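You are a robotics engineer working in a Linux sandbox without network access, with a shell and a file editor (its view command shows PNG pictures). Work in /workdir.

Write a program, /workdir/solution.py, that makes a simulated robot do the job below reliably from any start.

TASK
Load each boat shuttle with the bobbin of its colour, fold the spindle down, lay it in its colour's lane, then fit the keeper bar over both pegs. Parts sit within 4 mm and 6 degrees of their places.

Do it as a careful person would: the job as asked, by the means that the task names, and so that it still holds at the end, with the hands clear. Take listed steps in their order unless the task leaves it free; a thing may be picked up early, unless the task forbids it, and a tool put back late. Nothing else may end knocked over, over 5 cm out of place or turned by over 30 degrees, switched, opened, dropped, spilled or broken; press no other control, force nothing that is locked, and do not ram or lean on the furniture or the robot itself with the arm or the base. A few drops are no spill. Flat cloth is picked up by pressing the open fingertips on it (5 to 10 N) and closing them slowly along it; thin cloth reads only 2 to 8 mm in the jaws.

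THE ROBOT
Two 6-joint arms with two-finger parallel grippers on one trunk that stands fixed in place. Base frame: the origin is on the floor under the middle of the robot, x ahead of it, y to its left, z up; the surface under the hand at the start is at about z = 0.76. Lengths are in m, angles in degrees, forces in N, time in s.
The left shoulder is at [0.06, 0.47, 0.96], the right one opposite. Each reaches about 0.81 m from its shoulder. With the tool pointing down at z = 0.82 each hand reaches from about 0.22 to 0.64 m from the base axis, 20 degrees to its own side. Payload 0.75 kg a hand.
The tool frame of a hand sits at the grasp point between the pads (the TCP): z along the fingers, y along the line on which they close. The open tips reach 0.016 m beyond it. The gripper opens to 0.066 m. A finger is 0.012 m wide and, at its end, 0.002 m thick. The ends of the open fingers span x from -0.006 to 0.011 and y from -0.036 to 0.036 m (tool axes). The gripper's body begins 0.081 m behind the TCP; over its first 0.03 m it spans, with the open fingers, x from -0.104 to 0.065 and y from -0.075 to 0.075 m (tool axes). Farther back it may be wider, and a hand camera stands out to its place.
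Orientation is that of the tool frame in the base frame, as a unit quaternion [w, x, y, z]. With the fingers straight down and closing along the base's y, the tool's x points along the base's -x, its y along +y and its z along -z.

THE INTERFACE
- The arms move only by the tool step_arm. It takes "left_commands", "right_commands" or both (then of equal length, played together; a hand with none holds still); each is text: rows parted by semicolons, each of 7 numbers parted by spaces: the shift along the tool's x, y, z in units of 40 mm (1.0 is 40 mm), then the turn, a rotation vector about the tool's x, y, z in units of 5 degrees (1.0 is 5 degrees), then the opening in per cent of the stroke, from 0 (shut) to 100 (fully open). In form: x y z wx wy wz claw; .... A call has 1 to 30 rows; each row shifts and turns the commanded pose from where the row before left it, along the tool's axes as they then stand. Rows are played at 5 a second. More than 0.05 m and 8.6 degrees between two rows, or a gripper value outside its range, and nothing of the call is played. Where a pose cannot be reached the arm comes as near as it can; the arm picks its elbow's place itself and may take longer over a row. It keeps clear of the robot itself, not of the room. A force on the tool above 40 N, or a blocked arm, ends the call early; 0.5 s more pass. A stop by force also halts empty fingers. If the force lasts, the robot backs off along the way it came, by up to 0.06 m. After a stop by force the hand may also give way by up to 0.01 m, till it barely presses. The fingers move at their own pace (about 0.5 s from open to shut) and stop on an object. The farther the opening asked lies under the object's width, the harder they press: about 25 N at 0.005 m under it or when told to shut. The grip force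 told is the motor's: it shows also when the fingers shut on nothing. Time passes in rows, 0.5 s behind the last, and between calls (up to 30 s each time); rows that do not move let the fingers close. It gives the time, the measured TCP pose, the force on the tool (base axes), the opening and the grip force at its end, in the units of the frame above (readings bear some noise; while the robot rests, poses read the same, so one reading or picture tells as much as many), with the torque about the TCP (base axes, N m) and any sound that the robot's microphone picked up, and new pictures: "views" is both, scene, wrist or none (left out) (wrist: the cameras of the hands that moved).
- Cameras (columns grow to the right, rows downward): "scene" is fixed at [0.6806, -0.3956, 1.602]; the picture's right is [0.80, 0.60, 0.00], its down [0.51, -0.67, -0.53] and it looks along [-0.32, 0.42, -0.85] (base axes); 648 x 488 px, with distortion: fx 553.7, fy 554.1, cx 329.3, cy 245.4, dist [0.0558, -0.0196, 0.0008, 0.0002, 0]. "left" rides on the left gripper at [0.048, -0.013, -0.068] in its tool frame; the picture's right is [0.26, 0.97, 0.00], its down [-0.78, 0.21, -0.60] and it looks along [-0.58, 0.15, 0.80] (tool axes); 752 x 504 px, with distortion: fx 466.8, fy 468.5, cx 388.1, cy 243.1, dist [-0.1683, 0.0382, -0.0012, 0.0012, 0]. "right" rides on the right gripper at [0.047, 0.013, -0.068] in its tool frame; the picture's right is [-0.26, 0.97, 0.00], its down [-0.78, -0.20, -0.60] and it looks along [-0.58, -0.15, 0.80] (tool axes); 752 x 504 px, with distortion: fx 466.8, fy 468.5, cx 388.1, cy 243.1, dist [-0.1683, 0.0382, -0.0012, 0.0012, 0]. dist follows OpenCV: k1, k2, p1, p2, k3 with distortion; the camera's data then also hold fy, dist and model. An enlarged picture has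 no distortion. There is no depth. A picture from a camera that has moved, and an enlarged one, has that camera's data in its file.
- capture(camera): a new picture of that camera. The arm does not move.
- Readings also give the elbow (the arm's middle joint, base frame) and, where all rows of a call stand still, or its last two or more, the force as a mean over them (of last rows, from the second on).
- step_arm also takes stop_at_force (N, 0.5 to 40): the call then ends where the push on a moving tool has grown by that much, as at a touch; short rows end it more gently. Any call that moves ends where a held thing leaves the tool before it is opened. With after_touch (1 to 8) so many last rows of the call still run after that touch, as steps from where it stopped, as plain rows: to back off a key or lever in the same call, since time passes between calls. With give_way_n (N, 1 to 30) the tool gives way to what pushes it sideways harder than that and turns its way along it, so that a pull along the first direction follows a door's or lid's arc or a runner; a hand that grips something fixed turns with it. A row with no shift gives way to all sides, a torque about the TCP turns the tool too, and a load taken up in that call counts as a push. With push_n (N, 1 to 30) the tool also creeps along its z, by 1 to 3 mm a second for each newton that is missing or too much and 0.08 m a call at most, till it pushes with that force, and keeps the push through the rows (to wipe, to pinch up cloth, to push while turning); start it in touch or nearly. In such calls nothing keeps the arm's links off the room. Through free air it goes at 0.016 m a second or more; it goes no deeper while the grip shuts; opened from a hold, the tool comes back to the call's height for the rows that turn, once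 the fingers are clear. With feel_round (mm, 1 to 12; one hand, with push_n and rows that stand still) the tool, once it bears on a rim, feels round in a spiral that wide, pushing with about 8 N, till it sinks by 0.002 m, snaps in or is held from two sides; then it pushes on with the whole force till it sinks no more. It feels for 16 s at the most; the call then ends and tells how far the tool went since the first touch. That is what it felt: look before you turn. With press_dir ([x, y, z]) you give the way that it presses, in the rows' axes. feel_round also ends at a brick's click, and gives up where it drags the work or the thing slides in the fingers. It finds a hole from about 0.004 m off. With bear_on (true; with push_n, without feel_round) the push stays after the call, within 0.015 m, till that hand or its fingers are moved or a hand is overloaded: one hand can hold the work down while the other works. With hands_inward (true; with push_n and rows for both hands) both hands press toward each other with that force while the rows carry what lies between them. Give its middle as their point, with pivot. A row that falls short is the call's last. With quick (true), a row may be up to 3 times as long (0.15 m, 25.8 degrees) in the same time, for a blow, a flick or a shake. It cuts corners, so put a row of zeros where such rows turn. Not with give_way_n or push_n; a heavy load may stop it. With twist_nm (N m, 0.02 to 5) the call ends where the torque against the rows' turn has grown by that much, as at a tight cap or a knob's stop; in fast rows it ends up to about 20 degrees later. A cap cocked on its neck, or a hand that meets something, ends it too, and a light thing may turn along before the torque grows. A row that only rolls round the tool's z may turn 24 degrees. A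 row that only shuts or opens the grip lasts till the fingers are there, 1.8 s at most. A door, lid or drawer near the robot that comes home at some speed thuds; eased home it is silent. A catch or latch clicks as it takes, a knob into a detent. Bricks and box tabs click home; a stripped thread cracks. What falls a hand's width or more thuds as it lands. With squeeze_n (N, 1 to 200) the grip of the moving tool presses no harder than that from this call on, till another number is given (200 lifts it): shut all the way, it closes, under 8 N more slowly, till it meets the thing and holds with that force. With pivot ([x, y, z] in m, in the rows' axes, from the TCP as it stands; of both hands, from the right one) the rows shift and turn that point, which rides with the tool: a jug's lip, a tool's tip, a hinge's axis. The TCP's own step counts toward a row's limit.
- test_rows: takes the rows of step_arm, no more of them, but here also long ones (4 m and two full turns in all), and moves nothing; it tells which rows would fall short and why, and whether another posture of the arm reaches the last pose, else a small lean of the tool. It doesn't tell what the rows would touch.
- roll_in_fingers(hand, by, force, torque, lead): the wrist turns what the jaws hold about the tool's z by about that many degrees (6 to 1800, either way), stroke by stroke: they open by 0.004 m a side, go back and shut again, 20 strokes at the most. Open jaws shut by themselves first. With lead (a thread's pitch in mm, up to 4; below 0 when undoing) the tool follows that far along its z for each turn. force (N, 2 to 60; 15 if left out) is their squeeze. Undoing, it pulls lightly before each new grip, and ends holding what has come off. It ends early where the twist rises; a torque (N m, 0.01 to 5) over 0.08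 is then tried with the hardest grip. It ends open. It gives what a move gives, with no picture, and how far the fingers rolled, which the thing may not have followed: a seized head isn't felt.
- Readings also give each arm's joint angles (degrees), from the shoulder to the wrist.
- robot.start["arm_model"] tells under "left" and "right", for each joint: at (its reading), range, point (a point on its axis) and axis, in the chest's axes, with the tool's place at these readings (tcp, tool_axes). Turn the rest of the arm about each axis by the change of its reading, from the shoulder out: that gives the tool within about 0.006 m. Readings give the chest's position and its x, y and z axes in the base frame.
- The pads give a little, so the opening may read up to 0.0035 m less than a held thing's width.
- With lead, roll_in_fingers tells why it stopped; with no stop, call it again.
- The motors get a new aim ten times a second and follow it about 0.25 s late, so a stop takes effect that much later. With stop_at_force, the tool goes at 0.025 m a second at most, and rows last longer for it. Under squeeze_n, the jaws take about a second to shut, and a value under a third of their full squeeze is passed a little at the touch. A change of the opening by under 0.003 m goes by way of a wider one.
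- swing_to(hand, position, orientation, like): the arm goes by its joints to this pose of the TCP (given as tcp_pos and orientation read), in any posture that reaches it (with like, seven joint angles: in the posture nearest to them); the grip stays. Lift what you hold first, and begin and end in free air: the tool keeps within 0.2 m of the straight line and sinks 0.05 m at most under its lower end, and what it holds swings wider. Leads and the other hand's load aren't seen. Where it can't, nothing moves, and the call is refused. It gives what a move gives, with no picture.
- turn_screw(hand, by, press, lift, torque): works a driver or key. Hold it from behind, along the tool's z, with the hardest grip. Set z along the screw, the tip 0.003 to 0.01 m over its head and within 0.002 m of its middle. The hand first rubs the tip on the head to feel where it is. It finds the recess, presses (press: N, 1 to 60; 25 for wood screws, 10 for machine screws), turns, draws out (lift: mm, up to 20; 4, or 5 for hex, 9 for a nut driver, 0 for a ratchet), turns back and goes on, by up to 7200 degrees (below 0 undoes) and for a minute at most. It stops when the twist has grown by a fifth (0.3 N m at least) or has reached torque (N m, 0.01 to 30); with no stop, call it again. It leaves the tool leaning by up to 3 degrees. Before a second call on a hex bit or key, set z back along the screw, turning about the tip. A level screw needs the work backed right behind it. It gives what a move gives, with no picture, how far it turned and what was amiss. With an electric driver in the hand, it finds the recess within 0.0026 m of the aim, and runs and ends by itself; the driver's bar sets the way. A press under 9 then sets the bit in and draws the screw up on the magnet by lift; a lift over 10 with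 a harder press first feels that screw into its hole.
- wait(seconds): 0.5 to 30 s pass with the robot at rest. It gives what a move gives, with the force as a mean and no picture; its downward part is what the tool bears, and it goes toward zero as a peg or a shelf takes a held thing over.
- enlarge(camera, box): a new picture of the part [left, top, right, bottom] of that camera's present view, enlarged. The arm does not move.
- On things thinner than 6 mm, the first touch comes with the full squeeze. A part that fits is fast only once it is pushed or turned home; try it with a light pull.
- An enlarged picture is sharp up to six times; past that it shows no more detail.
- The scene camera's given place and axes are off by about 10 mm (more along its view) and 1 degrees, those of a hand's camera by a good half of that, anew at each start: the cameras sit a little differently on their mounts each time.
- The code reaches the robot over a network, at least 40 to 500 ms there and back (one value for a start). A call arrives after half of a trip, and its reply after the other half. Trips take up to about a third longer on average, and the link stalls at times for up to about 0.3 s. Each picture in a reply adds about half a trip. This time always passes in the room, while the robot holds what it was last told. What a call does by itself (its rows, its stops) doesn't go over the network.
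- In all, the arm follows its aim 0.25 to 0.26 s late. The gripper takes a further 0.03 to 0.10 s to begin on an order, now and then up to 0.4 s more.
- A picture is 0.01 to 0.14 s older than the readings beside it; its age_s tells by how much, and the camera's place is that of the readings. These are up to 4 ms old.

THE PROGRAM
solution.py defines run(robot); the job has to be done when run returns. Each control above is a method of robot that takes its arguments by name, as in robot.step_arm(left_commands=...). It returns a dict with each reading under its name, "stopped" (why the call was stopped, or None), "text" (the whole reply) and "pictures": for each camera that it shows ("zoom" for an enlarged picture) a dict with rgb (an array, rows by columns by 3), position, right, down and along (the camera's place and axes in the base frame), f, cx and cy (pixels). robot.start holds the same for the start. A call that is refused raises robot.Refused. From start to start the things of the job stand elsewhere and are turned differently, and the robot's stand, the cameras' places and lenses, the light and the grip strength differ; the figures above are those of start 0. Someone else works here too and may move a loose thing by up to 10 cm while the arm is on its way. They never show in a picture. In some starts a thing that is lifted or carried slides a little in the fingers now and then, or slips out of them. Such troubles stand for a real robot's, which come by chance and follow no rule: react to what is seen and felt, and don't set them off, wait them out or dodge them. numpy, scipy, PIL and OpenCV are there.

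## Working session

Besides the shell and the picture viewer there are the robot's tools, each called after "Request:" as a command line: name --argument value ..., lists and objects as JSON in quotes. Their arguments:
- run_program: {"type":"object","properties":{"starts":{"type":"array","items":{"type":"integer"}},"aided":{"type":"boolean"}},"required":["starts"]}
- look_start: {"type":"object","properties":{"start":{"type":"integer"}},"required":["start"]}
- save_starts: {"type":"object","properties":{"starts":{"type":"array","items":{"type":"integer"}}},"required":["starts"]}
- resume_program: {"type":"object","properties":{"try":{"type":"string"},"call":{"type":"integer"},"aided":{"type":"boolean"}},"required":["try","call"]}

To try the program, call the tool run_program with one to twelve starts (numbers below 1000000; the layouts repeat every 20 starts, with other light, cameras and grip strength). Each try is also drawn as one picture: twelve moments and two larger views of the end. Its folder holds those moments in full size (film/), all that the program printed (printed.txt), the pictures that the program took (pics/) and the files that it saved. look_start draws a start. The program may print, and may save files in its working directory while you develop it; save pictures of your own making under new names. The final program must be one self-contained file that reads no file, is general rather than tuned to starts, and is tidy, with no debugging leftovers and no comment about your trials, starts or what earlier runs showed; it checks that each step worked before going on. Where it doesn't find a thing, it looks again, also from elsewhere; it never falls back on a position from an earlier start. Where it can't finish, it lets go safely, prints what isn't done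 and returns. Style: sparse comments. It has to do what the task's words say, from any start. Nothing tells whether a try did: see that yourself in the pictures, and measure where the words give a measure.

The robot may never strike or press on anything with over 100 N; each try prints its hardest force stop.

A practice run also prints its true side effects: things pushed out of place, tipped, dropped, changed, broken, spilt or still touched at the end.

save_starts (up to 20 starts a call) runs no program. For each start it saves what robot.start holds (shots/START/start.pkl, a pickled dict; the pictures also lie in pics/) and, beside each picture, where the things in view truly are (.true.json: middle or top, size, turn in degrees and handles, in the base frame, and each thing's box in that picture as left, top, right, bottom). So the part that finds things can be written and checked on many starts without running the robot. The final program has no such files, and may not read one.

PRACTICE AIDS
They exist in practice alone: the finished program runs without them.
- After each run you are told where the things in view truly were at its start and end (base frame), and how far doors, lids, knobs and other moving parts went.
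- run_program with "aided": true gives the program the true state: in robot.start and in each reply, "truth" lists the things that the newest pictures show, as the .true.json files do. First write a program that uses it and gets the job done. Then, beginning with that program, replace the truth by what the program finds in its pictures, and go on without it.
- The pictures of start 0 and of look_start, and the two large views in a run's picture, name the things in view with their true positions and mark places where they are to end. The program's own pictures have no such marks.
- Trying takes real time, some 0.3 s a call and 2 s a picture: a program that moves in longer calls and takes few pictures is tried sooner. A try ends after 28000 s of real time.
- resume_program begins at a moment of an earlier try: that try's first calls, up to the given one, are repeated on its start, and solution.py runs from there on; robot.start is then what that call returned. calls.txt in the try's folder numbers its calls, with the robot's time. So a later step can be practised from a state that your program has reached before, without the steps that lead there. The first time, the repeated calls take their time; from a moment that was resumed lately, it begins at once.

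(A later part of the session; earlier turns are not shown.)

Request:
run_program --starts '[1000,1001,1002,1003,1004,1005,1006,1007,1008,1009]' --aided false

```text
start 1000: the program ran to its end; ended at 648 s after 322 calls; force stops 0; side effects: none; picture: runs/032_start1000/film.png
truly, at the start (base frame, m): shuttle rack middle [0.405, 0.104, 0.789], turned -89.0 degrees; purple boat shuttle middle [0.414, 0.349, 0.773], turned -175.0 degrees; purple weft bobbin middle [0.468, -0.06, 0.814], turned -90.0 degrees; yellow boat shuttle middle [0.419, 0.411, 0.773], turned 179.0 degrees; yellow weft bobbin middle [0.348, -0.06, 0.814], turned -90.0 degrees; teal boat shuttle middle [0.423, 0.251, 0.773], turned 179.0 degrees; teal weft bobbin middle [0.408, -0.06, 0.814], turned -90.0 degrees; keeper bar middle [0.41, -0.236, 0.767], turned -87.0 degrees; teal shuttle spindle middle [0.475, 0.25, 0.805], turned to 90.0 degrees (shut 0.0, open 90.0); purple shuttle spindle middle [0.466, 0.353, 0.805], turned to 90.0 degrees (shut 0.0, open 90.0); yarn scale tare button middle [0.594, 0.205, 0.781], slid to -0.0 (shut 0.0, open 0.002); peg board middle [0.408, -0.06, 0.778], turned -90.0 degrees; yellow shuttle spindle middle [0.471, 0.41, 0.805], turned to 90.0 degrees (shut 0.0, open 90.0); yarn scale middle [0.68, 0.26, 0.771], turned -90.0 degrees
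truly, at the end (base frame, m): shuttle rack middle [0.406, 0.104, 0.789], turned -89.0 degrees; purple boat shuttle middle [0.404, 0.16, 0.783], turned -179.0 degrees; purple weft bobbin middle [0.402, 0.16, 0.785], turned 91.0 degrees; yellow boat shuttle middle [0.404, 0.104, 0.783], turned -179.0 degrees; yellow weft bobbin middle [0.402, 0.104, 0.785], turned -89.0 degrees; teal boat shuttle middle [0.408, 0.048, 0.783], turned 1.0 degrees; teal weft bobbin middle [0.41, 0.048, 0.785], turned 91.0 degrees; keeper bar middle [0.406, 0.103, 0.806], turned -89.0 degrees; taut yarn hank middle [0.626, -0.55, 0.813], turned -90.0 degrees; purple shuttle spindle middle [0.427, 0.16, 0.786], turned to -0.0 degrees (shut 0.0, open 90.0)
truly, parts that move: teal shuttle spindle turns from 0 (shut) to 90 (open) degrees: 90 at the start, -0 to 90 on the way, -0 at the end; purple shuttle spindle turns from 0 (shut) to 90 (open) degrees: 90 at the start, -0 to 90 on the way, -0 at the end; yarn scale tare button slides from 0 (shut) to 2 (open) mm: -0 at the start, -0 to -0 on the way, -0 at the end; yellow shuttle spindle turns from 0 (shut) to 90 (open) degrees: 90 at the start, -0 to 90 on the way, -0 at the end
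The shuttles are loaded and laid, and the bar is fitted.

start 1001: the program ran to its end; ended at 594 s after 314 calls; force stops 0; side effects: none; picture: runs/032_start1001/film.png
truly, at the start (base frame, m): shuttle rack middle [0.434, 0.131, 0.791], turned 175.0 degrees; purple boat shuttle middle [0.375, 0.341, 0.773], turned -176.0 degrees; purple weft bobbin middle [0.476, -0.106, 0.814], turned -98.0 degrees; yellow boat shuttle middle [0.385, 0.409, 0.773], turned -176.0 degrees; yellow weft bobbin middle [0.357, -0.091, 0.814], turned -98.0 degrees; teal boat shuttle middle [0.408, 0.28, 0.773], turned 180.0 degrees; teal weft bobbin middle [0.416, -0.099, 0.814], turned -98.0 degrees; keeper bar middle [0.389, -0.205, 0.767], turned 20.0 degrees; peg board middle [0.416, -0.099, 0.778], turned -98.0 degrees; teal shuttle spindle middle [0.46, 0.28, 0.805], turned to 90.0 degrees (shut 0.0, open 90.0); purple shuttle spindle middle [0.426, 0.345, 0.805], turned to 90.0 degrees (shut 0.0, open 90.0); yellow shuttle spindle middle [0.437, 0.412, 0.805], turned to 90.0 degrees (shut 0.0, open 90.0); yarn scale tare button middle [0.594, 0.205, 0.781], slid to -0.0 (shut 0.0, open 0.002)
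truly, at the end (base frame, m): shuttle rack middle [0.432, 0.133, 0.791], turned 175.0 degrees; purple boat shuttle middle [0.488, 0.128, 0.785], turned 85.0 degrees; purple weft bobbin middle [0.488, 0.13, 0.787], turned -5.0 degrees; yellow boat shuttle middle [0.432, 0.131, 0.784], turned 85.0 degrees; yellow weft bobbin middle [0.433, 0.133, 0.786], turned 175.0 degrees; teal boat shuttle middle [0.377, 0.138, 0.784], turned 85.0 degrees; teal weft bobbin middle [0.377, 0.14, 0.786], turned 176.0 degrees; keeper bar middle [0.432, 0.133, 0.807], turned -5.0 degrees; taut yarn hank middle [0.626, -0.55, 0.813], turned -90.0 degrees; teal shuttle spindle middle [0.375, 0.115, 0.787], turned to -0.0 degrees (shut 0.0, open 90.0)
truly, parts that move: teal shuttle spindle turns from 0 (shut) to 90 (open) degrees: 90 at the start, -0 to 90 on the way, -0 at the end; purple shuttle spindle turns from 0 (shut) to 90 (open) degrees: 90 at the start, -0 to 90 on the way, -0 at the end; yellow shuttle spindle turns from 0 (shut) to 90 (open) degrees: 90 at the start, -0 to 90 on the way, -0 at the end; yarn scale tare button slides from 0 (shut) to 2 (open) mm: -0 at the start, -0 to -0 on the way, -0 at the end
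Setback: the left arm stopped: stopped in row 1 (left hand): the held thing left the tool; the commanded pose is now the measured one
The shuttles are loaded and laid, and the bar is fitted.

start 1002: the program ran to its end; ended at 664 s after 354 calls; force stops 0; side effects: none; picture: runs/032_start1002/film.png
truly, at the start (base frame, m): shuttle rack middle [0.448, 0.117, 0.789], turned -87.0 degrees; purple boat shuttle middle [0.453, 0.339, 0.773], turned 179.0 degrees; purple weft bobbin middle [0.494, -0.078, 0.814], turned -101.0 degrees; yellow boat shuttle middle [0.482, 0.427, 0.773], turned -179.0 degrees; yellow weft bobbin middle [0.376, -0.055, 0.814], turned -101.0 degrees; teal boat shuttle middle [0.429, 0.277, 0.773], turned -180.0 degrees; teal weft bobbin middle [0.435, -0.066, 0.814], turned -101.0 degrees; keeper bar middle [0.46, -0.235, 0.767], turned -50.0 degrees; peg board middle [0.435, -0.066, 0.778], turned -101.0 degrees; teal shuttle spindle middle [0.481, 0.277, 0.805], turned to 90.0 degrees (shut 0.0, open 90.0); purple shuttle spindle middle [0.505, 0.338, 0.805], turned to 90.0 degrees (shut 0.0, open 90.0); yellow shuttle spindle middle [0.534, 0.427, 0.805], turned to 90.0 degrees (shut 0.0, open 90.0); yarn scale tare button middle [0.644, 0.205, 0.781], slid to -0.0 (shut 0.0, open 0.002)
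truly, at the end (base frame, m): shuttle rack middle [0.448, 0.117, 0.789], turned -87.0 degrees; purple boat shuttle middle [0.445, 0.172, 0.783], turned -177.0 degrees; purple weft bobbin middle [0.443, 0.172, 0.785], turned -87.0 degrees; yellow boat shuttle middle [0.45, 0.116, 0.783], turned 3.0 degrees; yellow weft bobbin middle [0.452, 0.116, 0.785], turned 93.0 degrees; teal boat shuttle middle [0.451, 0.06, 0.783], turned -177.0 degrees; teal weft bobbin middle [0.449, 0.06, 0.785], turned -87.0 degrees; keeper bar middle [0.448, 0.117, 0.806], turned 93.0 degrees; purple shuttle spindle middle [0.468, 0.173, 0.786], turned to -0.0 degrees (shut 0.0, open 90.0)
truly, parts that move: teal shuttle spindle turns from 0 (shut) to 90 (open) degrees: 90 at the start, -0 to 90 on the way, -0 at the end; purple shuttle spindle turns from 0 (shut) to 90 (open) degrees: 90 at the start, -0 to 90 on the way, -0 at the end; yellow shuttle spindle turns from 0 (shut) to 90 (open) degrees: 90 at the start, -0 to 90 on the way, -0 at the end; yarn scale tare button slides from 0 (shut) to 2 (open) mm: -0 at the start, -0 to -0 on the way, -0 at the end
Setback: the left arm stopped: stopped in row 1 (left hand): the held thing left the tool; the commanded pose is now the measured one
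Setback: the right arm stopped: stopped in row 1 (right hand): the held thing left the tool; the commanded pose is now the measured one
Setback: the right arm stopped: stopped in row 1 (right hand): the held thing left the tool; the commanded pose is now the measured one
The shuttles are loaded and laid, and the bar is fitted.

start 1003: the program ran to its end; ended at 594 s after 303 calls; force stops 0; side effects: none; picture: runs/032_start1003/film.png
truly, at the start (base frame, m): shuttle rack middle [0.402, 0.108, 0.789], turned 92.0 degrees; purple boat shuttle middle [0.382, 0.342, 0.773], turned 180.0 degrees; purple weft bobbin middle [0.444, -0.071, 0.814], turned -85.0 degrees; yellow boat shuttle middle [0.382, 0.43, 0.773], turned -178.0 degrees; yellow weft bobbin middle [0.325, -0.081, 0.814], turned -85.0 degrees; teal boat shuttle middle [0.396, 0.268, 0.773], turned 173.0 degrees; teal weft bobbin middle [0.385, -0.076, 0.814], turned -85.0 degrees; keeper bar middle [0.441, -0.238, 0.767], turned 129.0 degrees; peg board middle [0.385, -0.076, 0.778], turned -85.0 degrees; teal shuttle spindle middle [0.448, 0.261, 0.805], turned to 90.0 degrees (shut 0.0, open 90.0); purple shuttle spindle middle [0.434, 0.342, 0.805], turned to 90.0 degrees (shut 0.0, open 90.0); yarn scale tare button middle [0.594, 0.205, 0.781], slid to -0.0 (shut 0.0, open 0.002); yellow shuttle spindle middle [0.434, 0.432, 0.805], turned to 90.0 degrees (shut 0.0, open 90.0); yarn scale middle [0.68, 0.26, 0.771], turned -90.0 degrees
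truly, at the end (base frame, m): shuttle rack middle [0.402, 0.108, 0.789], turned 92.0 degrees; purple boat shuttle middle [0.403, 0.052, 0.783], turned -178.0 degrees; purple weft bobbin middle [0.401, 0.052, 0.785], turned 92.0 degrees; yellow boat shuttle middle [0.402, 0.107, 0.783], turned -178.0 degrees; yellow weft bobbin middle [0.4, 0.107, 0.785], turned 92.0 degrees; teal boat shuttle middle [0.399, 0.163, 0.783], turned -178.0 degrees; teal weft bobbin middle [0.397, 0.163, 0.785], turned 92.0 degrees; keeper bar middle [0.402, 0.108, 0.806], turned -88.0 degrees; taut yarn hank middle [0.626, -0.55, 0.813], turned -90.0 degrees; teal shuttle spindle middle [0.422, 0.164, 0.786], turned to -0.0 degrees (shut 0.0, open 90.0)
truly, parts that move: teal shuttle spindle turns from 0 (shut) to 90 (open) degrees: 90 at the start, -0 to 90 on the way, -0 at the end; purple shuttle spindle turns from 0 (shut) to 90 (open) degrees: 90 at the start, -0 to 90 on the way, -0 at the end; yarn scale tare button slides from 0 (shut) to 2 (open) mm: -0 at the start, -0 to -0 on the way, -0 at the end; yellow shuttle spindle turns from 0 (shut) to 90 (open) degrees: 90 at the start, -0 to 90 on the way, -0 at the end
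The shuttles are loaded and laid, and the bar is fitted.

start 1004: the program ran to its end; ended at 534 s after 289 calls; force stops 0; side effects: none; picture: runs/032_start1004/film.png
truly, at the start (base frame, m): shuttle rack middle [0.384, 0.099, 0.789], turned -88.0 degrees; purple boat shuttle middle [0.414, 0.345, 0.773], turned -178.0 degrees; purple weft bobbin middle [0.432, -0.073, 0.814], turned -92.0 degrees; yellow boat shuttle middle [0.404, 0.428, 0.773], turned 176.0 degrees; yellow weft bobbin middle [0.312, -0.07, 0.814], turned -92.0 degrees; teal boat shuttle middle [0.398, 0.277, 0.773], turned 178.0 degrees; teal weft bobbin middle [0.372, -0.072, 0.814], turned -92.0 degrees; keeper bar middle [0.409, -0.21, 0.767], turned -157.0 degrees; peg board middle [0.372, -0.072, 0.778], turned -92.0 degrees; teal shuttle spindle middle [0.45, 0.275, 0.805], turned to 90.0 degrees (shut 0.0, open 90.0); purple shuttle spindle middle [0.466, 0.347, 0.805], turned to 90.0 degrees (shut 0.0, open 90.0); yarn scale tare button middle [0.594, 0.205, 0.781], slid to -0.0 (shut 0.0, open 0.002); yellow shuttle spindle middle [0.456, 0.424, 0.805], turned to 90.0 degrees (shut 0.0, open 90.0); yarn scale middle [0.68, 0.26, 0.771], turned -90.0 degrees
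truly, at the end (base frame, m): shuttle rack middle [0.384, 0.099, 0.789], turned -88.0 degrees; purple boat shuttle middle [0.381, 0.154, 0.783], turned -178.0 degrees; purple weft bobbin middle [0.379, 0.154, 0.785], turned 92.0 degrees; yellow boat shuttle middle [0.383, 0.098, 0.783], turned -178.0 degrees; yellow weft bobbin middle [0.381, 0.098, 0.785], turned 92.0 degrees; teal boat shuttle middle [0.385, 0.043, 0.783], turned -178.0 degrees; teal weft bobbin middle [0.383, 0.042, 0.785], turned -88.0 degrees; keeper bar middle [0.384, 0.1, 0.806], turned -88.0 degrees; taut yarn hank middle [0.626, -0.55, 0.813], turned -90.0 degrees; purple shuttle spindle middle [0.404, 0.155, 0.786], turned to -0.0 degrees (shut 0.0, open 90.0)
truly, parts that move: teal shuttle spindle turns from 0 (shut) to 90 (open) degrees: 90 at the start, -0 to 90 on the way, -0 at the end; purple shuttle spindle turns from 0 (shut) to 90 (open) degrees: 90 at the start, -0 to 90 on the way, -0 at the end; yarn scale tare button slides from 0 (shut) to 2 (open) mm: -0 at the start, -0 to -0 on the way, -0 at the end; yellow shuttle spindle turns from 0 (shut) to 90 (open) degrees: 90 at the start, -0 to 90 on the way, -0 at the end
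The shuttles are loaded and laid, and the bar is fitted.

start 1005: the program ran to its end; ended at 498 s after 319 calls; force stops 0; side effects: none; picture: runs/032_start1005/film.png
truly, at the start (base frame, m): shuttle rack middle [0.358, 0.115, 0.789], turned -90.0 degrees; purple boat shuttle middle [0.343, 0.351, 0.773], turned 177.0 degrees; purple weft bobbin middle [0.422, -0.047, 0.814], turned -74.0 degrees; yellow boat shuttle middle [0.386, 0.427, 0.773], turned 3.0 degrees; yellow weft bobbin middle [0.306, -0.079, 0.814], turned -74.0 degrees; teal boat shuttle middle [0.35, 0.273, 0.773], turned -173.0 degrees; teal weft bobbin middle [0.364, -0.063, 0.814], turned -74.0 degrees; keeper bar middle [0.352, -0.212, 0.767], turned 143.0 degrees; teal shuttle spindle middle [0.402, 0.28, 0.805], turned to 90.0 degrees (shut 0.0, open 90.0); peg board middle [0.364, -0.063, 0.778], turned -74.0 degrees; purple shuttle spindle middle [0.395, 0.348, 0.805], turned to 90.0 degrees (shut 0.0, open 90.0); yarn scale tare button middle [0.544, 0.205, 0.781], slid to -0.0 (shut 0.0, open 0.002); yellow shuttle spindle middle [0.334, 0.424, 0.805], turned to 90.0 degrees (shut 0.0, open 90.0); yarn scale middle [0.63, 0.26, 0.771], turned -90.0 degrees
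truly, at the end (base frame, m): shuttle rack middle [0.358, 0.114, 0.789], turned -90.0 degrees; purple boat shuttle middle [0.358, 0.171, 0.783], turned 180.0 degrees; purple weft bobbin middle [0.356, 0.171, 0.785], turned -90.0 degrees; yellow boat shuttle middle [0.358, 0.115, 0.783], turned 0.0 degrees; yellow weft bobbin middle [0.361, 0.115, 0.785], turned -90.0 degrees; teal boat shuttle middle [0.358, 0.058, 0.783], turned 180.0 degrees; teal weft bobbin middle [0.355, 0.058, 0.785], turned -90.0 degrees; keeper bar middle [0.358, 0.115, 0.806], turned 90.0 degrees; taut yarn hank middle [0.576, -0.55, 0.813], turned -90.0 degrees; purple shuttle spindle middle [0.381, 0.171, 0.786], turned to -0.0 degrees (shut 0.0, open 90.0); yellow shuttle spindle middle [0.336, 0.115, 0.786], turned to -0.0 degrees (shut 0.0, open 90.0)
truly, parts that move: teal shuttle spindle turns from 0 (shut) to 90 (open) degrees: 90 at the start, -0 to 90 on the way, -0 at the end; purple shuttle spindle turns from 0 (shut) to 90 (open) degrees: 90 at the start, -0 to 90 on the way, -0 at the end; yarn scale tare button slides from 0 (shut) to 2 (open) mm: -0 at the start, -0 to -0 on the way, -0 at the end; yellow shuttle spindle turns from 0 (shut) to 90 (open) degrees: 90 at the start, -0 to 90 on the way, -0 at the end
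Setback: the left arm stopped: stopped in row 4 (left hand): the held thing left the tool; the commanded pose is now the measured one
The shuttles are loaded and laid, and the bar is fitted.

start 1006: the program ran to its end; ended at 628 s after 299 calls; force stops 0; side effects: none; picture: runs/032_start1006/film.png
truly, at the start (base frame, m): shuttle rack middle [0.362, 0.083, 0.789], turned 178.0 degrees; purple boat shuttle middle [0.324, 0.301, 0.773], turned 175.0 degrees; purple weft bobbin middle [0.432, -0.092, 0.814], turned -87.0 degrees; yellow boat shuttle middle [0.354, 0.38, 0.773], turned 177.0 degrees; yellow weft bobbin middle [0.312, -0.098, 0.814], turned -87.0 degrees; teal boat shuttle middle [0.358, 0.23, 0.773], turned 180.0 degrees; teal weft bobbin middle [0.372, -0.095, 0.814], turned -87.0 degrees; keeper bar middle [0.376, -0.277, 0.767], turned -38.0 degrees; teal shuttle spindle middle [0.41, 0.23, 0.805], turned to 90.0 degrees (shut 0.0, open 90.0); purple shuttle spindle middle [0.376, 0.296, 0.805], turned to 90.0 degrees (shut 0.0, open 90.0); peg board middle [0.372, -0.095, 0.778], turned -87.0 degrees; yarn scale tare button middle [0.544, 0.155, 0.781], slid to -0.0 (shut 0.0, open 0.002); yellow shuttle spindle middle [0.406, 0.378, 0.805], turned to 90.0 degrees (shut 0.0, open 90.0); yarn scale middle [0.63, 0.21, 0.771], turned -90.0 degrees
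truly, at the end (base frame, m): shuttle rack middle [0.358, 0.087, 0.789], turned 178.0 degrees; purple boat shuttle middle [0.414, 0.084, 0.783], turned 88.0 degrees; purple weft bobbin middle [0.415, 0.086, 0.785], turned -2.0 degrees; yellow boat shuttle middle [0.358, 0.085, 0.783], turned 88.0 degrees; yellow weft bobbin middle [0.358, 0.087, 0.785], turned 178.0 degrees; teal boat shuttle middle [0.302, 0.088, 0.783], turned 89.0 degrees; teal weft bobbin middle [0.302, 0.089, 0.785], turned 179.0 degrees; keeper bar middle [0.358, 0.087, 0.806], turned 178.0 degrees; taut yarn hank middle [0.576, -0.6, 0.813], turned -90.0 degrees
truly, parts that move: teal shuttle spindle turns from 0 (shut) to 90 (open) degrees: 90 at the start, -0 to 90 on the way, -0 at the end; purple shuttle spindle turns from 0 (shut) to 90 (open) degrees: 90 at the start, -0 to 90 on the way, -0 at the end; yarn scale tare button slides from 0 (shut) to 2 (open) mm: -0 at the start, -0 to -0 on the way, -0 at the end; yellow shuttle spindle turns from 0 (shut) to 90 (open) degrees: 90 at the start, -0 to 90 on the way, -0 at the end
The shuttles are loaded and laid, and the bar is fitted.

start 1007: the program ran to its end; ended at 455 s after 289 calls; force stops 0; side effects: none; picture: runs/032_start1007/film.png
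truly, at the start (base frame, m): shuttle rack middle [0.403, 0.133, 0.789], turned -91.0 degrees; purple boat shuttle middle [0.408, 0.346, 0.773], turned 180.0 degrees; purple weft bobbin middle [0.444, -0.06, 0.814], turned -89.0 degrees; yellow boat shuttle middle [0.365, 0.418, 0.773], turned 8.0 degrees; yellow weft bobbin middle [0.324, -0.062, 0.814], turned -89.0 degrees; teal boat shuttle middle [0.397, 0.287, 0.773], turned 176.0 degrees; teal weft bobbin middle [0.384, -0.061, 0.814], turned -89.0 degrees; keeper bar middle [0.457, -0.216, 0.768], turned -152.0 degrees; peg board middle [0.384, -0.061, 0.778], turned -89.0 degrees; teal shuttle spindle middle [0.449, 0.283, 0.805], turned to 90.0 degrees (shut 0.0, open 90.0); purple shuttle spindle middle [0.46, 0.346, 0.805], turned to 90.0 degrees (shut 0.0, open 90.0); yellow shuttle spindle middle [0.313, 0.411, 0.805], turned to 90.0 degrees (shut 0.0, open 90.0)
truly, at the end (base frame, m): shuttle rack middle [0.403, 0.133, 0.789], turned -91.0 degrees; purple boat shuttle middle [0.403, 0.188, 0.783], turned 179.0 degrees; purple weft bobbin middle [0.401, 0.188, 0.785], turned -91.0 degrees; yellow boat shuttle middle [0.404, 0.133, 0.783], turned -1.0 degrees; yellow weft bobbin middle [0.407, 0.133, 0.785], turned -91.0 degrees; teal boat shuttle middle [0.4, 0.077, 0.783], turned 178.0 degrees; teal weft bobbin middle [0.398, 0.077, 0.785], turned -91.0 degrees; keeper bar middle [0.403, 0.133, 0.806], turned 89.0 degrees; purple shuttle spindle middle [0.426, 0.188, 0.786], turned to -0.0 degrees (shut 0.0, open 90.0); taut yarn hank middle [0.626, -0.55, 0.813], turned -90.0 degrees; yellow shuttle spindle middle [0.381, 0.133, 0.786], turned to -0.0 degrees (shut 0.0, open 90.0)
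truly, parts that move: teal shuttle spindle turns from 0 (shut) to 90 (open) degrees: 90 at the start, -0 to 90 on the way, -0 at the end; purple shuttle spindle turns from 0 (shut) to 90 (open) degrees: 90 at the start, -0 to 90 on the way, -0 at the end; yellow shuttle spindle turns from 0 (shut) to 90 (open) degrees: 90 at the start, -0 to 90 on the way, -0 at the end; yarn scale tare button slides from 0 (shut) to 2 (open) mm: -0 at the start, -0 to -0 on the way, -0 at the end
The shuttles are loaded and laid, and the bar is fitted.

start 1008: the program ran to its end; ended at 465 s after 293 calls; force stops 0; side effects: none; picture: runs/032_start1008/film.png
truly, at the start (base frame, m): shuttle rack middle [0.408, 0.101, 0.789], turned -93.0 degrees; purple boat shuttle middle [0.406, 0.368, 0.773], turned 174.0 degrees; purple weft bobbin middle [0.458, -0.079, 0.814], turned -95.0 degrees; yellow boat shuttle middle [0.407, 0.434, 0.773], turned 179.0 degrees; yellow weft bobbin middle [0.338, -0.068, 0.814], turned -95.0 degrees; teal boat shuttle middle [0.417, 0.279, 0.773], turned -169.0 degrees; teal weft bobbin middle [0.398, -0.074, 0.814], turned -95.0 degrees; keeper bar middle [0.384, -0.209, 0.767], turned -27.0 degrees; peg board middle [0.398, -0.074, 0.778], turned -95.0 degrees; teal shuttle spindle middle [0.468, 0.289, 0.805], turned to 90.0 degrees (shut 0.0, open 90.0); purple shuttle spindle middle [0.458, 0.363, 0.805], turned to 90.0 degrees (shut 0.0, open 90.0); yarn scale tare button middle [0.594, 0.205, 0.781], slid to -0.0 (shut 0.0, open 0.002); yellow shuttle spindle middle [0.459, 0.433, 0.805], turned to 90.0 degrees (shut 0.0, open 90.0); yarn scale middle [0.68, 0.26, 0.771], turned -90.0 degrees
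truly, at the end (base frame, m): shuttle rack middle [0.408, 0.1, 0.789], turned -93.0 degrees; purple boat shuttle middle [0.41, 0.156, 0.783], turned 177.0 degrees; purple weft bobbin middle [0.408, 0.156, 0.785], turned 87.0 degrees; yellow boat shuttle middle [0.407, 0.101, 0.783], turned 177.0 degrees; yellow weft bobbin middle [0.405, 0.101, 0.785], turned -93.0 degrees; teal boat shuttle middle [0.405, 0.044, 0.783], turned 178.0 degrees; teal weft bobbin middle [0.403, 0.044, 0.785], turned -93.0 degrees; keeper bar middle [0.408, 0.101, 0.806], turned -93.0 degrees; taut yarn hank middle [0.626, -0.55, 0.813], turned -90.0 degrees; purple shuttle spindle middle [0.433, 0.155, 0.786], turned to -0.0 degrees (shut 0.0, open 90.0)
truly, parts that move: teal shuttle spindle turns from 0 (shut) to 90 (open) degrees: 90 at the start, -0 to 90 on the way, -0 at the end; purple shuttle spindle turns from 0 (shut) to 90 (open) degrees: 90 at the start, -0 to 90 on the way, -0 at the end; yarn scale tare button slides from 0 (shut) to 2 (open) mm: -0 at the start, -0 to -0 on the way, -0 at the end; yellow shuttle spindle turns from 0 (shut) to 90 (open) degrees: 90 at the start, -0 to 90 on the way, -0 at the end
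The shuttles are loaded and laid, and the bar is fitted.

start 1009: the program ran to its end; ended at 506 s after 303 calls; force stops 0; side effects: none; picture: runs/032_start1009/film.png
truly, at the start (base frame, m): shuttle rack middle [0.411, 0.104, 0.789], turned -90.0 degrees; purple boat shuttle middle [0.404, 0.346, 0.773], turned -175.0 degrees; purple weft bobbin middle [0.482, -0.051, 0.814], turned -75.0 degrees; yellow boat shuttle middle [0.406, 0.421, 0.773], turned 178.0 degrees; yellow weft bobbin middle [0.366, -0.082, 0.814], turned -75.0 degrees; teal boat shuttle middle [0.396, 0.271, 0.773], turned -170.0 degrees; teal weft bobbin middle [0.424, -0.066, 0.814], turned -75.0 degrees; keeper bar middle [0.385, -0.23, 0.767], turned -23.0 degrees; peg board middle [0.424, -0.066, 0.778], turned -75.0 degrees; teal shuttle spindle middle [0.447, 0.28, 0.805], turned to 90.0 degrees (shut 0.0, open 90.0); purple shuttle spindle middle [0.455, 0.35, 0.805], turned to 90.0 degrees (shut 0.0, open 90.0); yarn scale tare button middle [0.594, 0.205, 0.781], slid to -0.0 (shut 0.0, open 0.002); yellow shuttle spindle middle [0.458, 0.419, 0.805], turned to 90.0 degrees (shut 0.0, open 90.0)
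truly, at the end (base frame, m): shuttle rack middle [0.411, 0.104, 0.789], turned -90.0 degrees; purple boat shuttle middle [0.413, 0.161, 0.783], turned 180.0 degrees; purple weft bobbin middle [0.41, 0.161, 0.785], turned 90.0 degrees; yellow boat shuttle middle [0.41, 0.103, 0.783], turned 180.0 degrees; yellow weft bobbin middle [0.408, 0.103, 0.785], turned 90.0 degrees; teal boat shuttle middle [0.41, 0.047, 0.783], turned 180.0 degrees; teal weft bobbin middle [0.408, 0.047, 0.785], turned -91.0 degrees; keeper bar middle [0.411, 0.104, 0.806], turned -91.0 degrees; taut yarn hank middle [0.626, -0.55, 0.813], turned -90.0 degrees; purple shuttle spindle middle [0.435, 0.161, 0.786], turned to -0.0 degrees (shut 0.0, open 90.0)
truly, parts that move: teal shuttle spindle turns from 0 (shut) to 90 (open) degrees: 90 at the start, -0 to 90 on the way, -0 at the end; purple shuttle spindle turns from 0 (shut) to 90 (open) degrees: 90 at the start, -0 to 90 on the way, -0 at the end; yarn scale tare button slides from 0 (shut) to 2 (open) mm: -0 at the start, -0 to -0 on the way, -0 at the end; yellow shuttle spindle turns from 0 (shut) to 90 (open) degrees: 90 at the start, -0 to 90 on the way, -0 at the end
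The shuttles are loaded and laid, and the bar is fitted.
```

```bash
cd /workdir; ls runs/032_start1002 runs/032_start1002/film | head -40; grep -n -i -E 'left the tool|thud|sound' runs/032_start100[125]/calls.txt | cut -c1-260 | head -20; cat dev/t22.py
```

```text
runs/032_start1002:
calls.txt
film
film.png
pics
printed.txt
solution.py

runs/032_start1002/film:
00_0s.png
01_26s.png
02_53s.png
03_80s.png
04_101s.png
05_177s.png
06_250s.png
07_384s.png
08_451s.png
09_517s.png
10_613s.png
11_664s.png
# true end errors from the last truths
from lib import *
rows=[]
for d in sorted(glob.glob('/workdir/runs/'+sys.argv[1])):
    if not os.path.exists(d+'/rec.pkl') or 'All three' not in open(d+'/printed.txt').read(): continue
    rec=pickle.load(open(d+'/rec.pkl','rb')); T={}
    for r in rec[-12:]:
        for t in r[2].get('truth') or []: T[t['name']]=t
    P=lambda t:frame([*t['centre'][:2],np.mean(t['foot_top_z'])],turn(Z*t['yaw']*DEG))
    try:
        rack=P(T['shuttle rack']); b=[];s=[]
        for c in COLOURS:
            sh=P(T[c+' boat shuttle']); b.append(carry(inverse(sh),P(T[c+' weft bobbin'])[:3,3])[0]/MM-2)
            q=carry(inverse(rack),sh[:3,3])/MM; s.append(np.hypot(q[0]-Rack.lanes[c],q[1]))
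        q=carry(inverse(rack),P(T['keeper bar'])[:3,3])/MM
    except KeyError as e: print(d,'no',e); continue
    rows.append([*b,*s,np.hypot(*q[:2])])
    if max(np.abs(b))>1.5 or max(s)>2.5: print(os.path.basename(d),np.array(rows[-1]))
rows=np.array(rows); print(len(rows),rows.mean(0),rows.max(0))
```

View /workdir/runs/032_start1002/film.png

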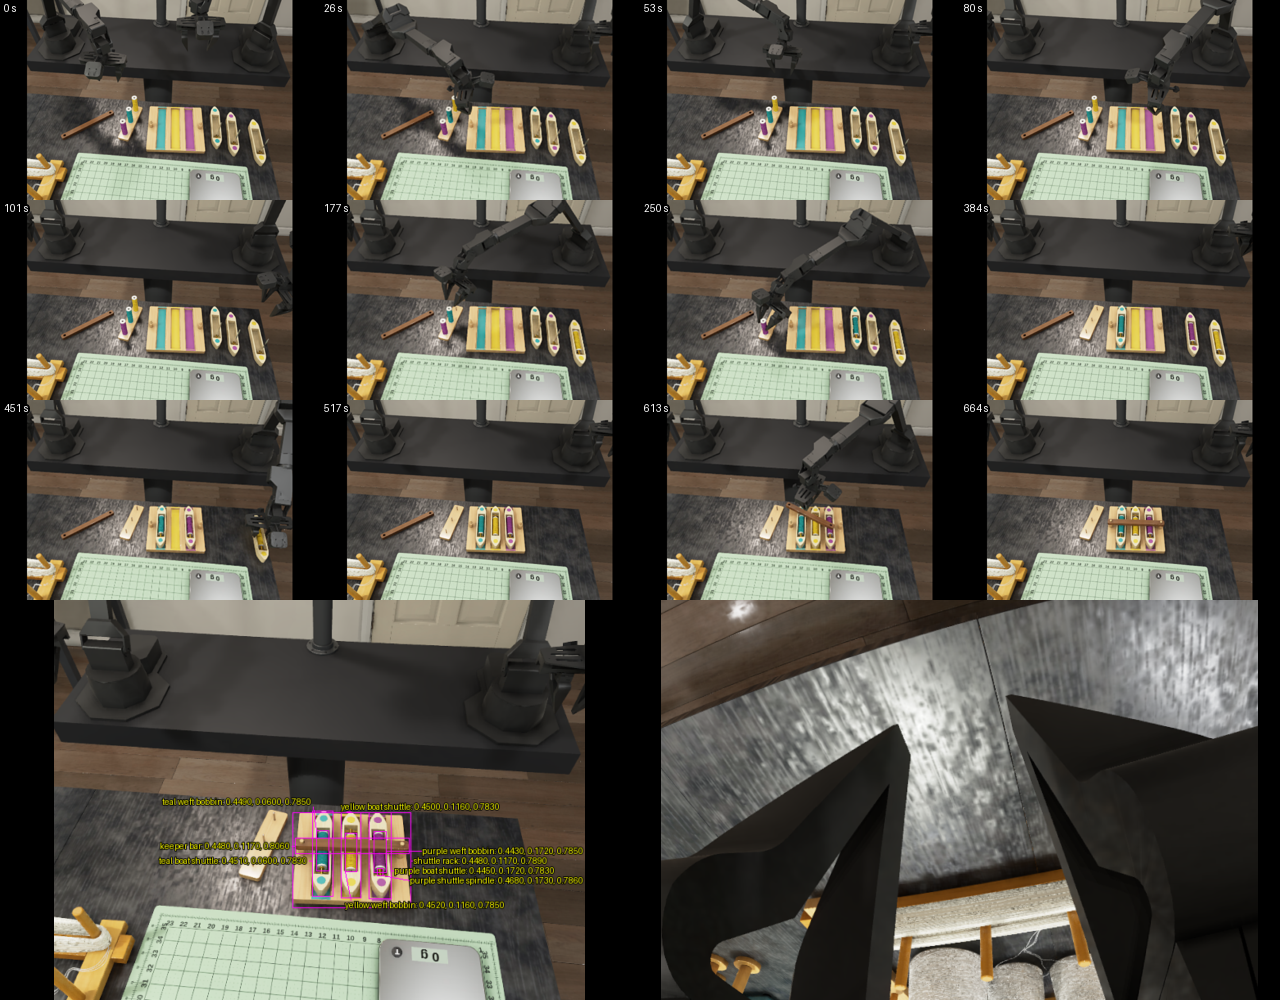

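```bash
cd /workdir; head -3 runs/032_start1002/calls.txt | cut -c1-250; ls runs/032_start1002/pics | tail -8; python3 - <<'E'
import glob,cv2,numpy as np
ims=[]
for k in range(1000,1010):
    z=sorted(glob.glob(f'/workdir/runs/032_start{k}/pics/*zoom*.png'))
    im=cv2.resize(cv2.imread(z[-1]),(500,335)); cv2.putText(im,str(k),(8,26),0,.9,(0,0,255),2); ims.append(im)
ims+=[ims[0]*0]*2
cv2.imwrite('/workdir/v/ends032.png',np.vstack([np.hstack(ims[i:i+3]) for i in range(0,12,3)]))
E
```

```text
1 3.2 s step_arm
2 6.7 s step_arm
3 7.0 s capture
393_zoom.json
393_zoom.png
395_scene.json
395_scene.png
396_zoom.json
396_zoom.png
397_zoom.json
397_zoom.png
```

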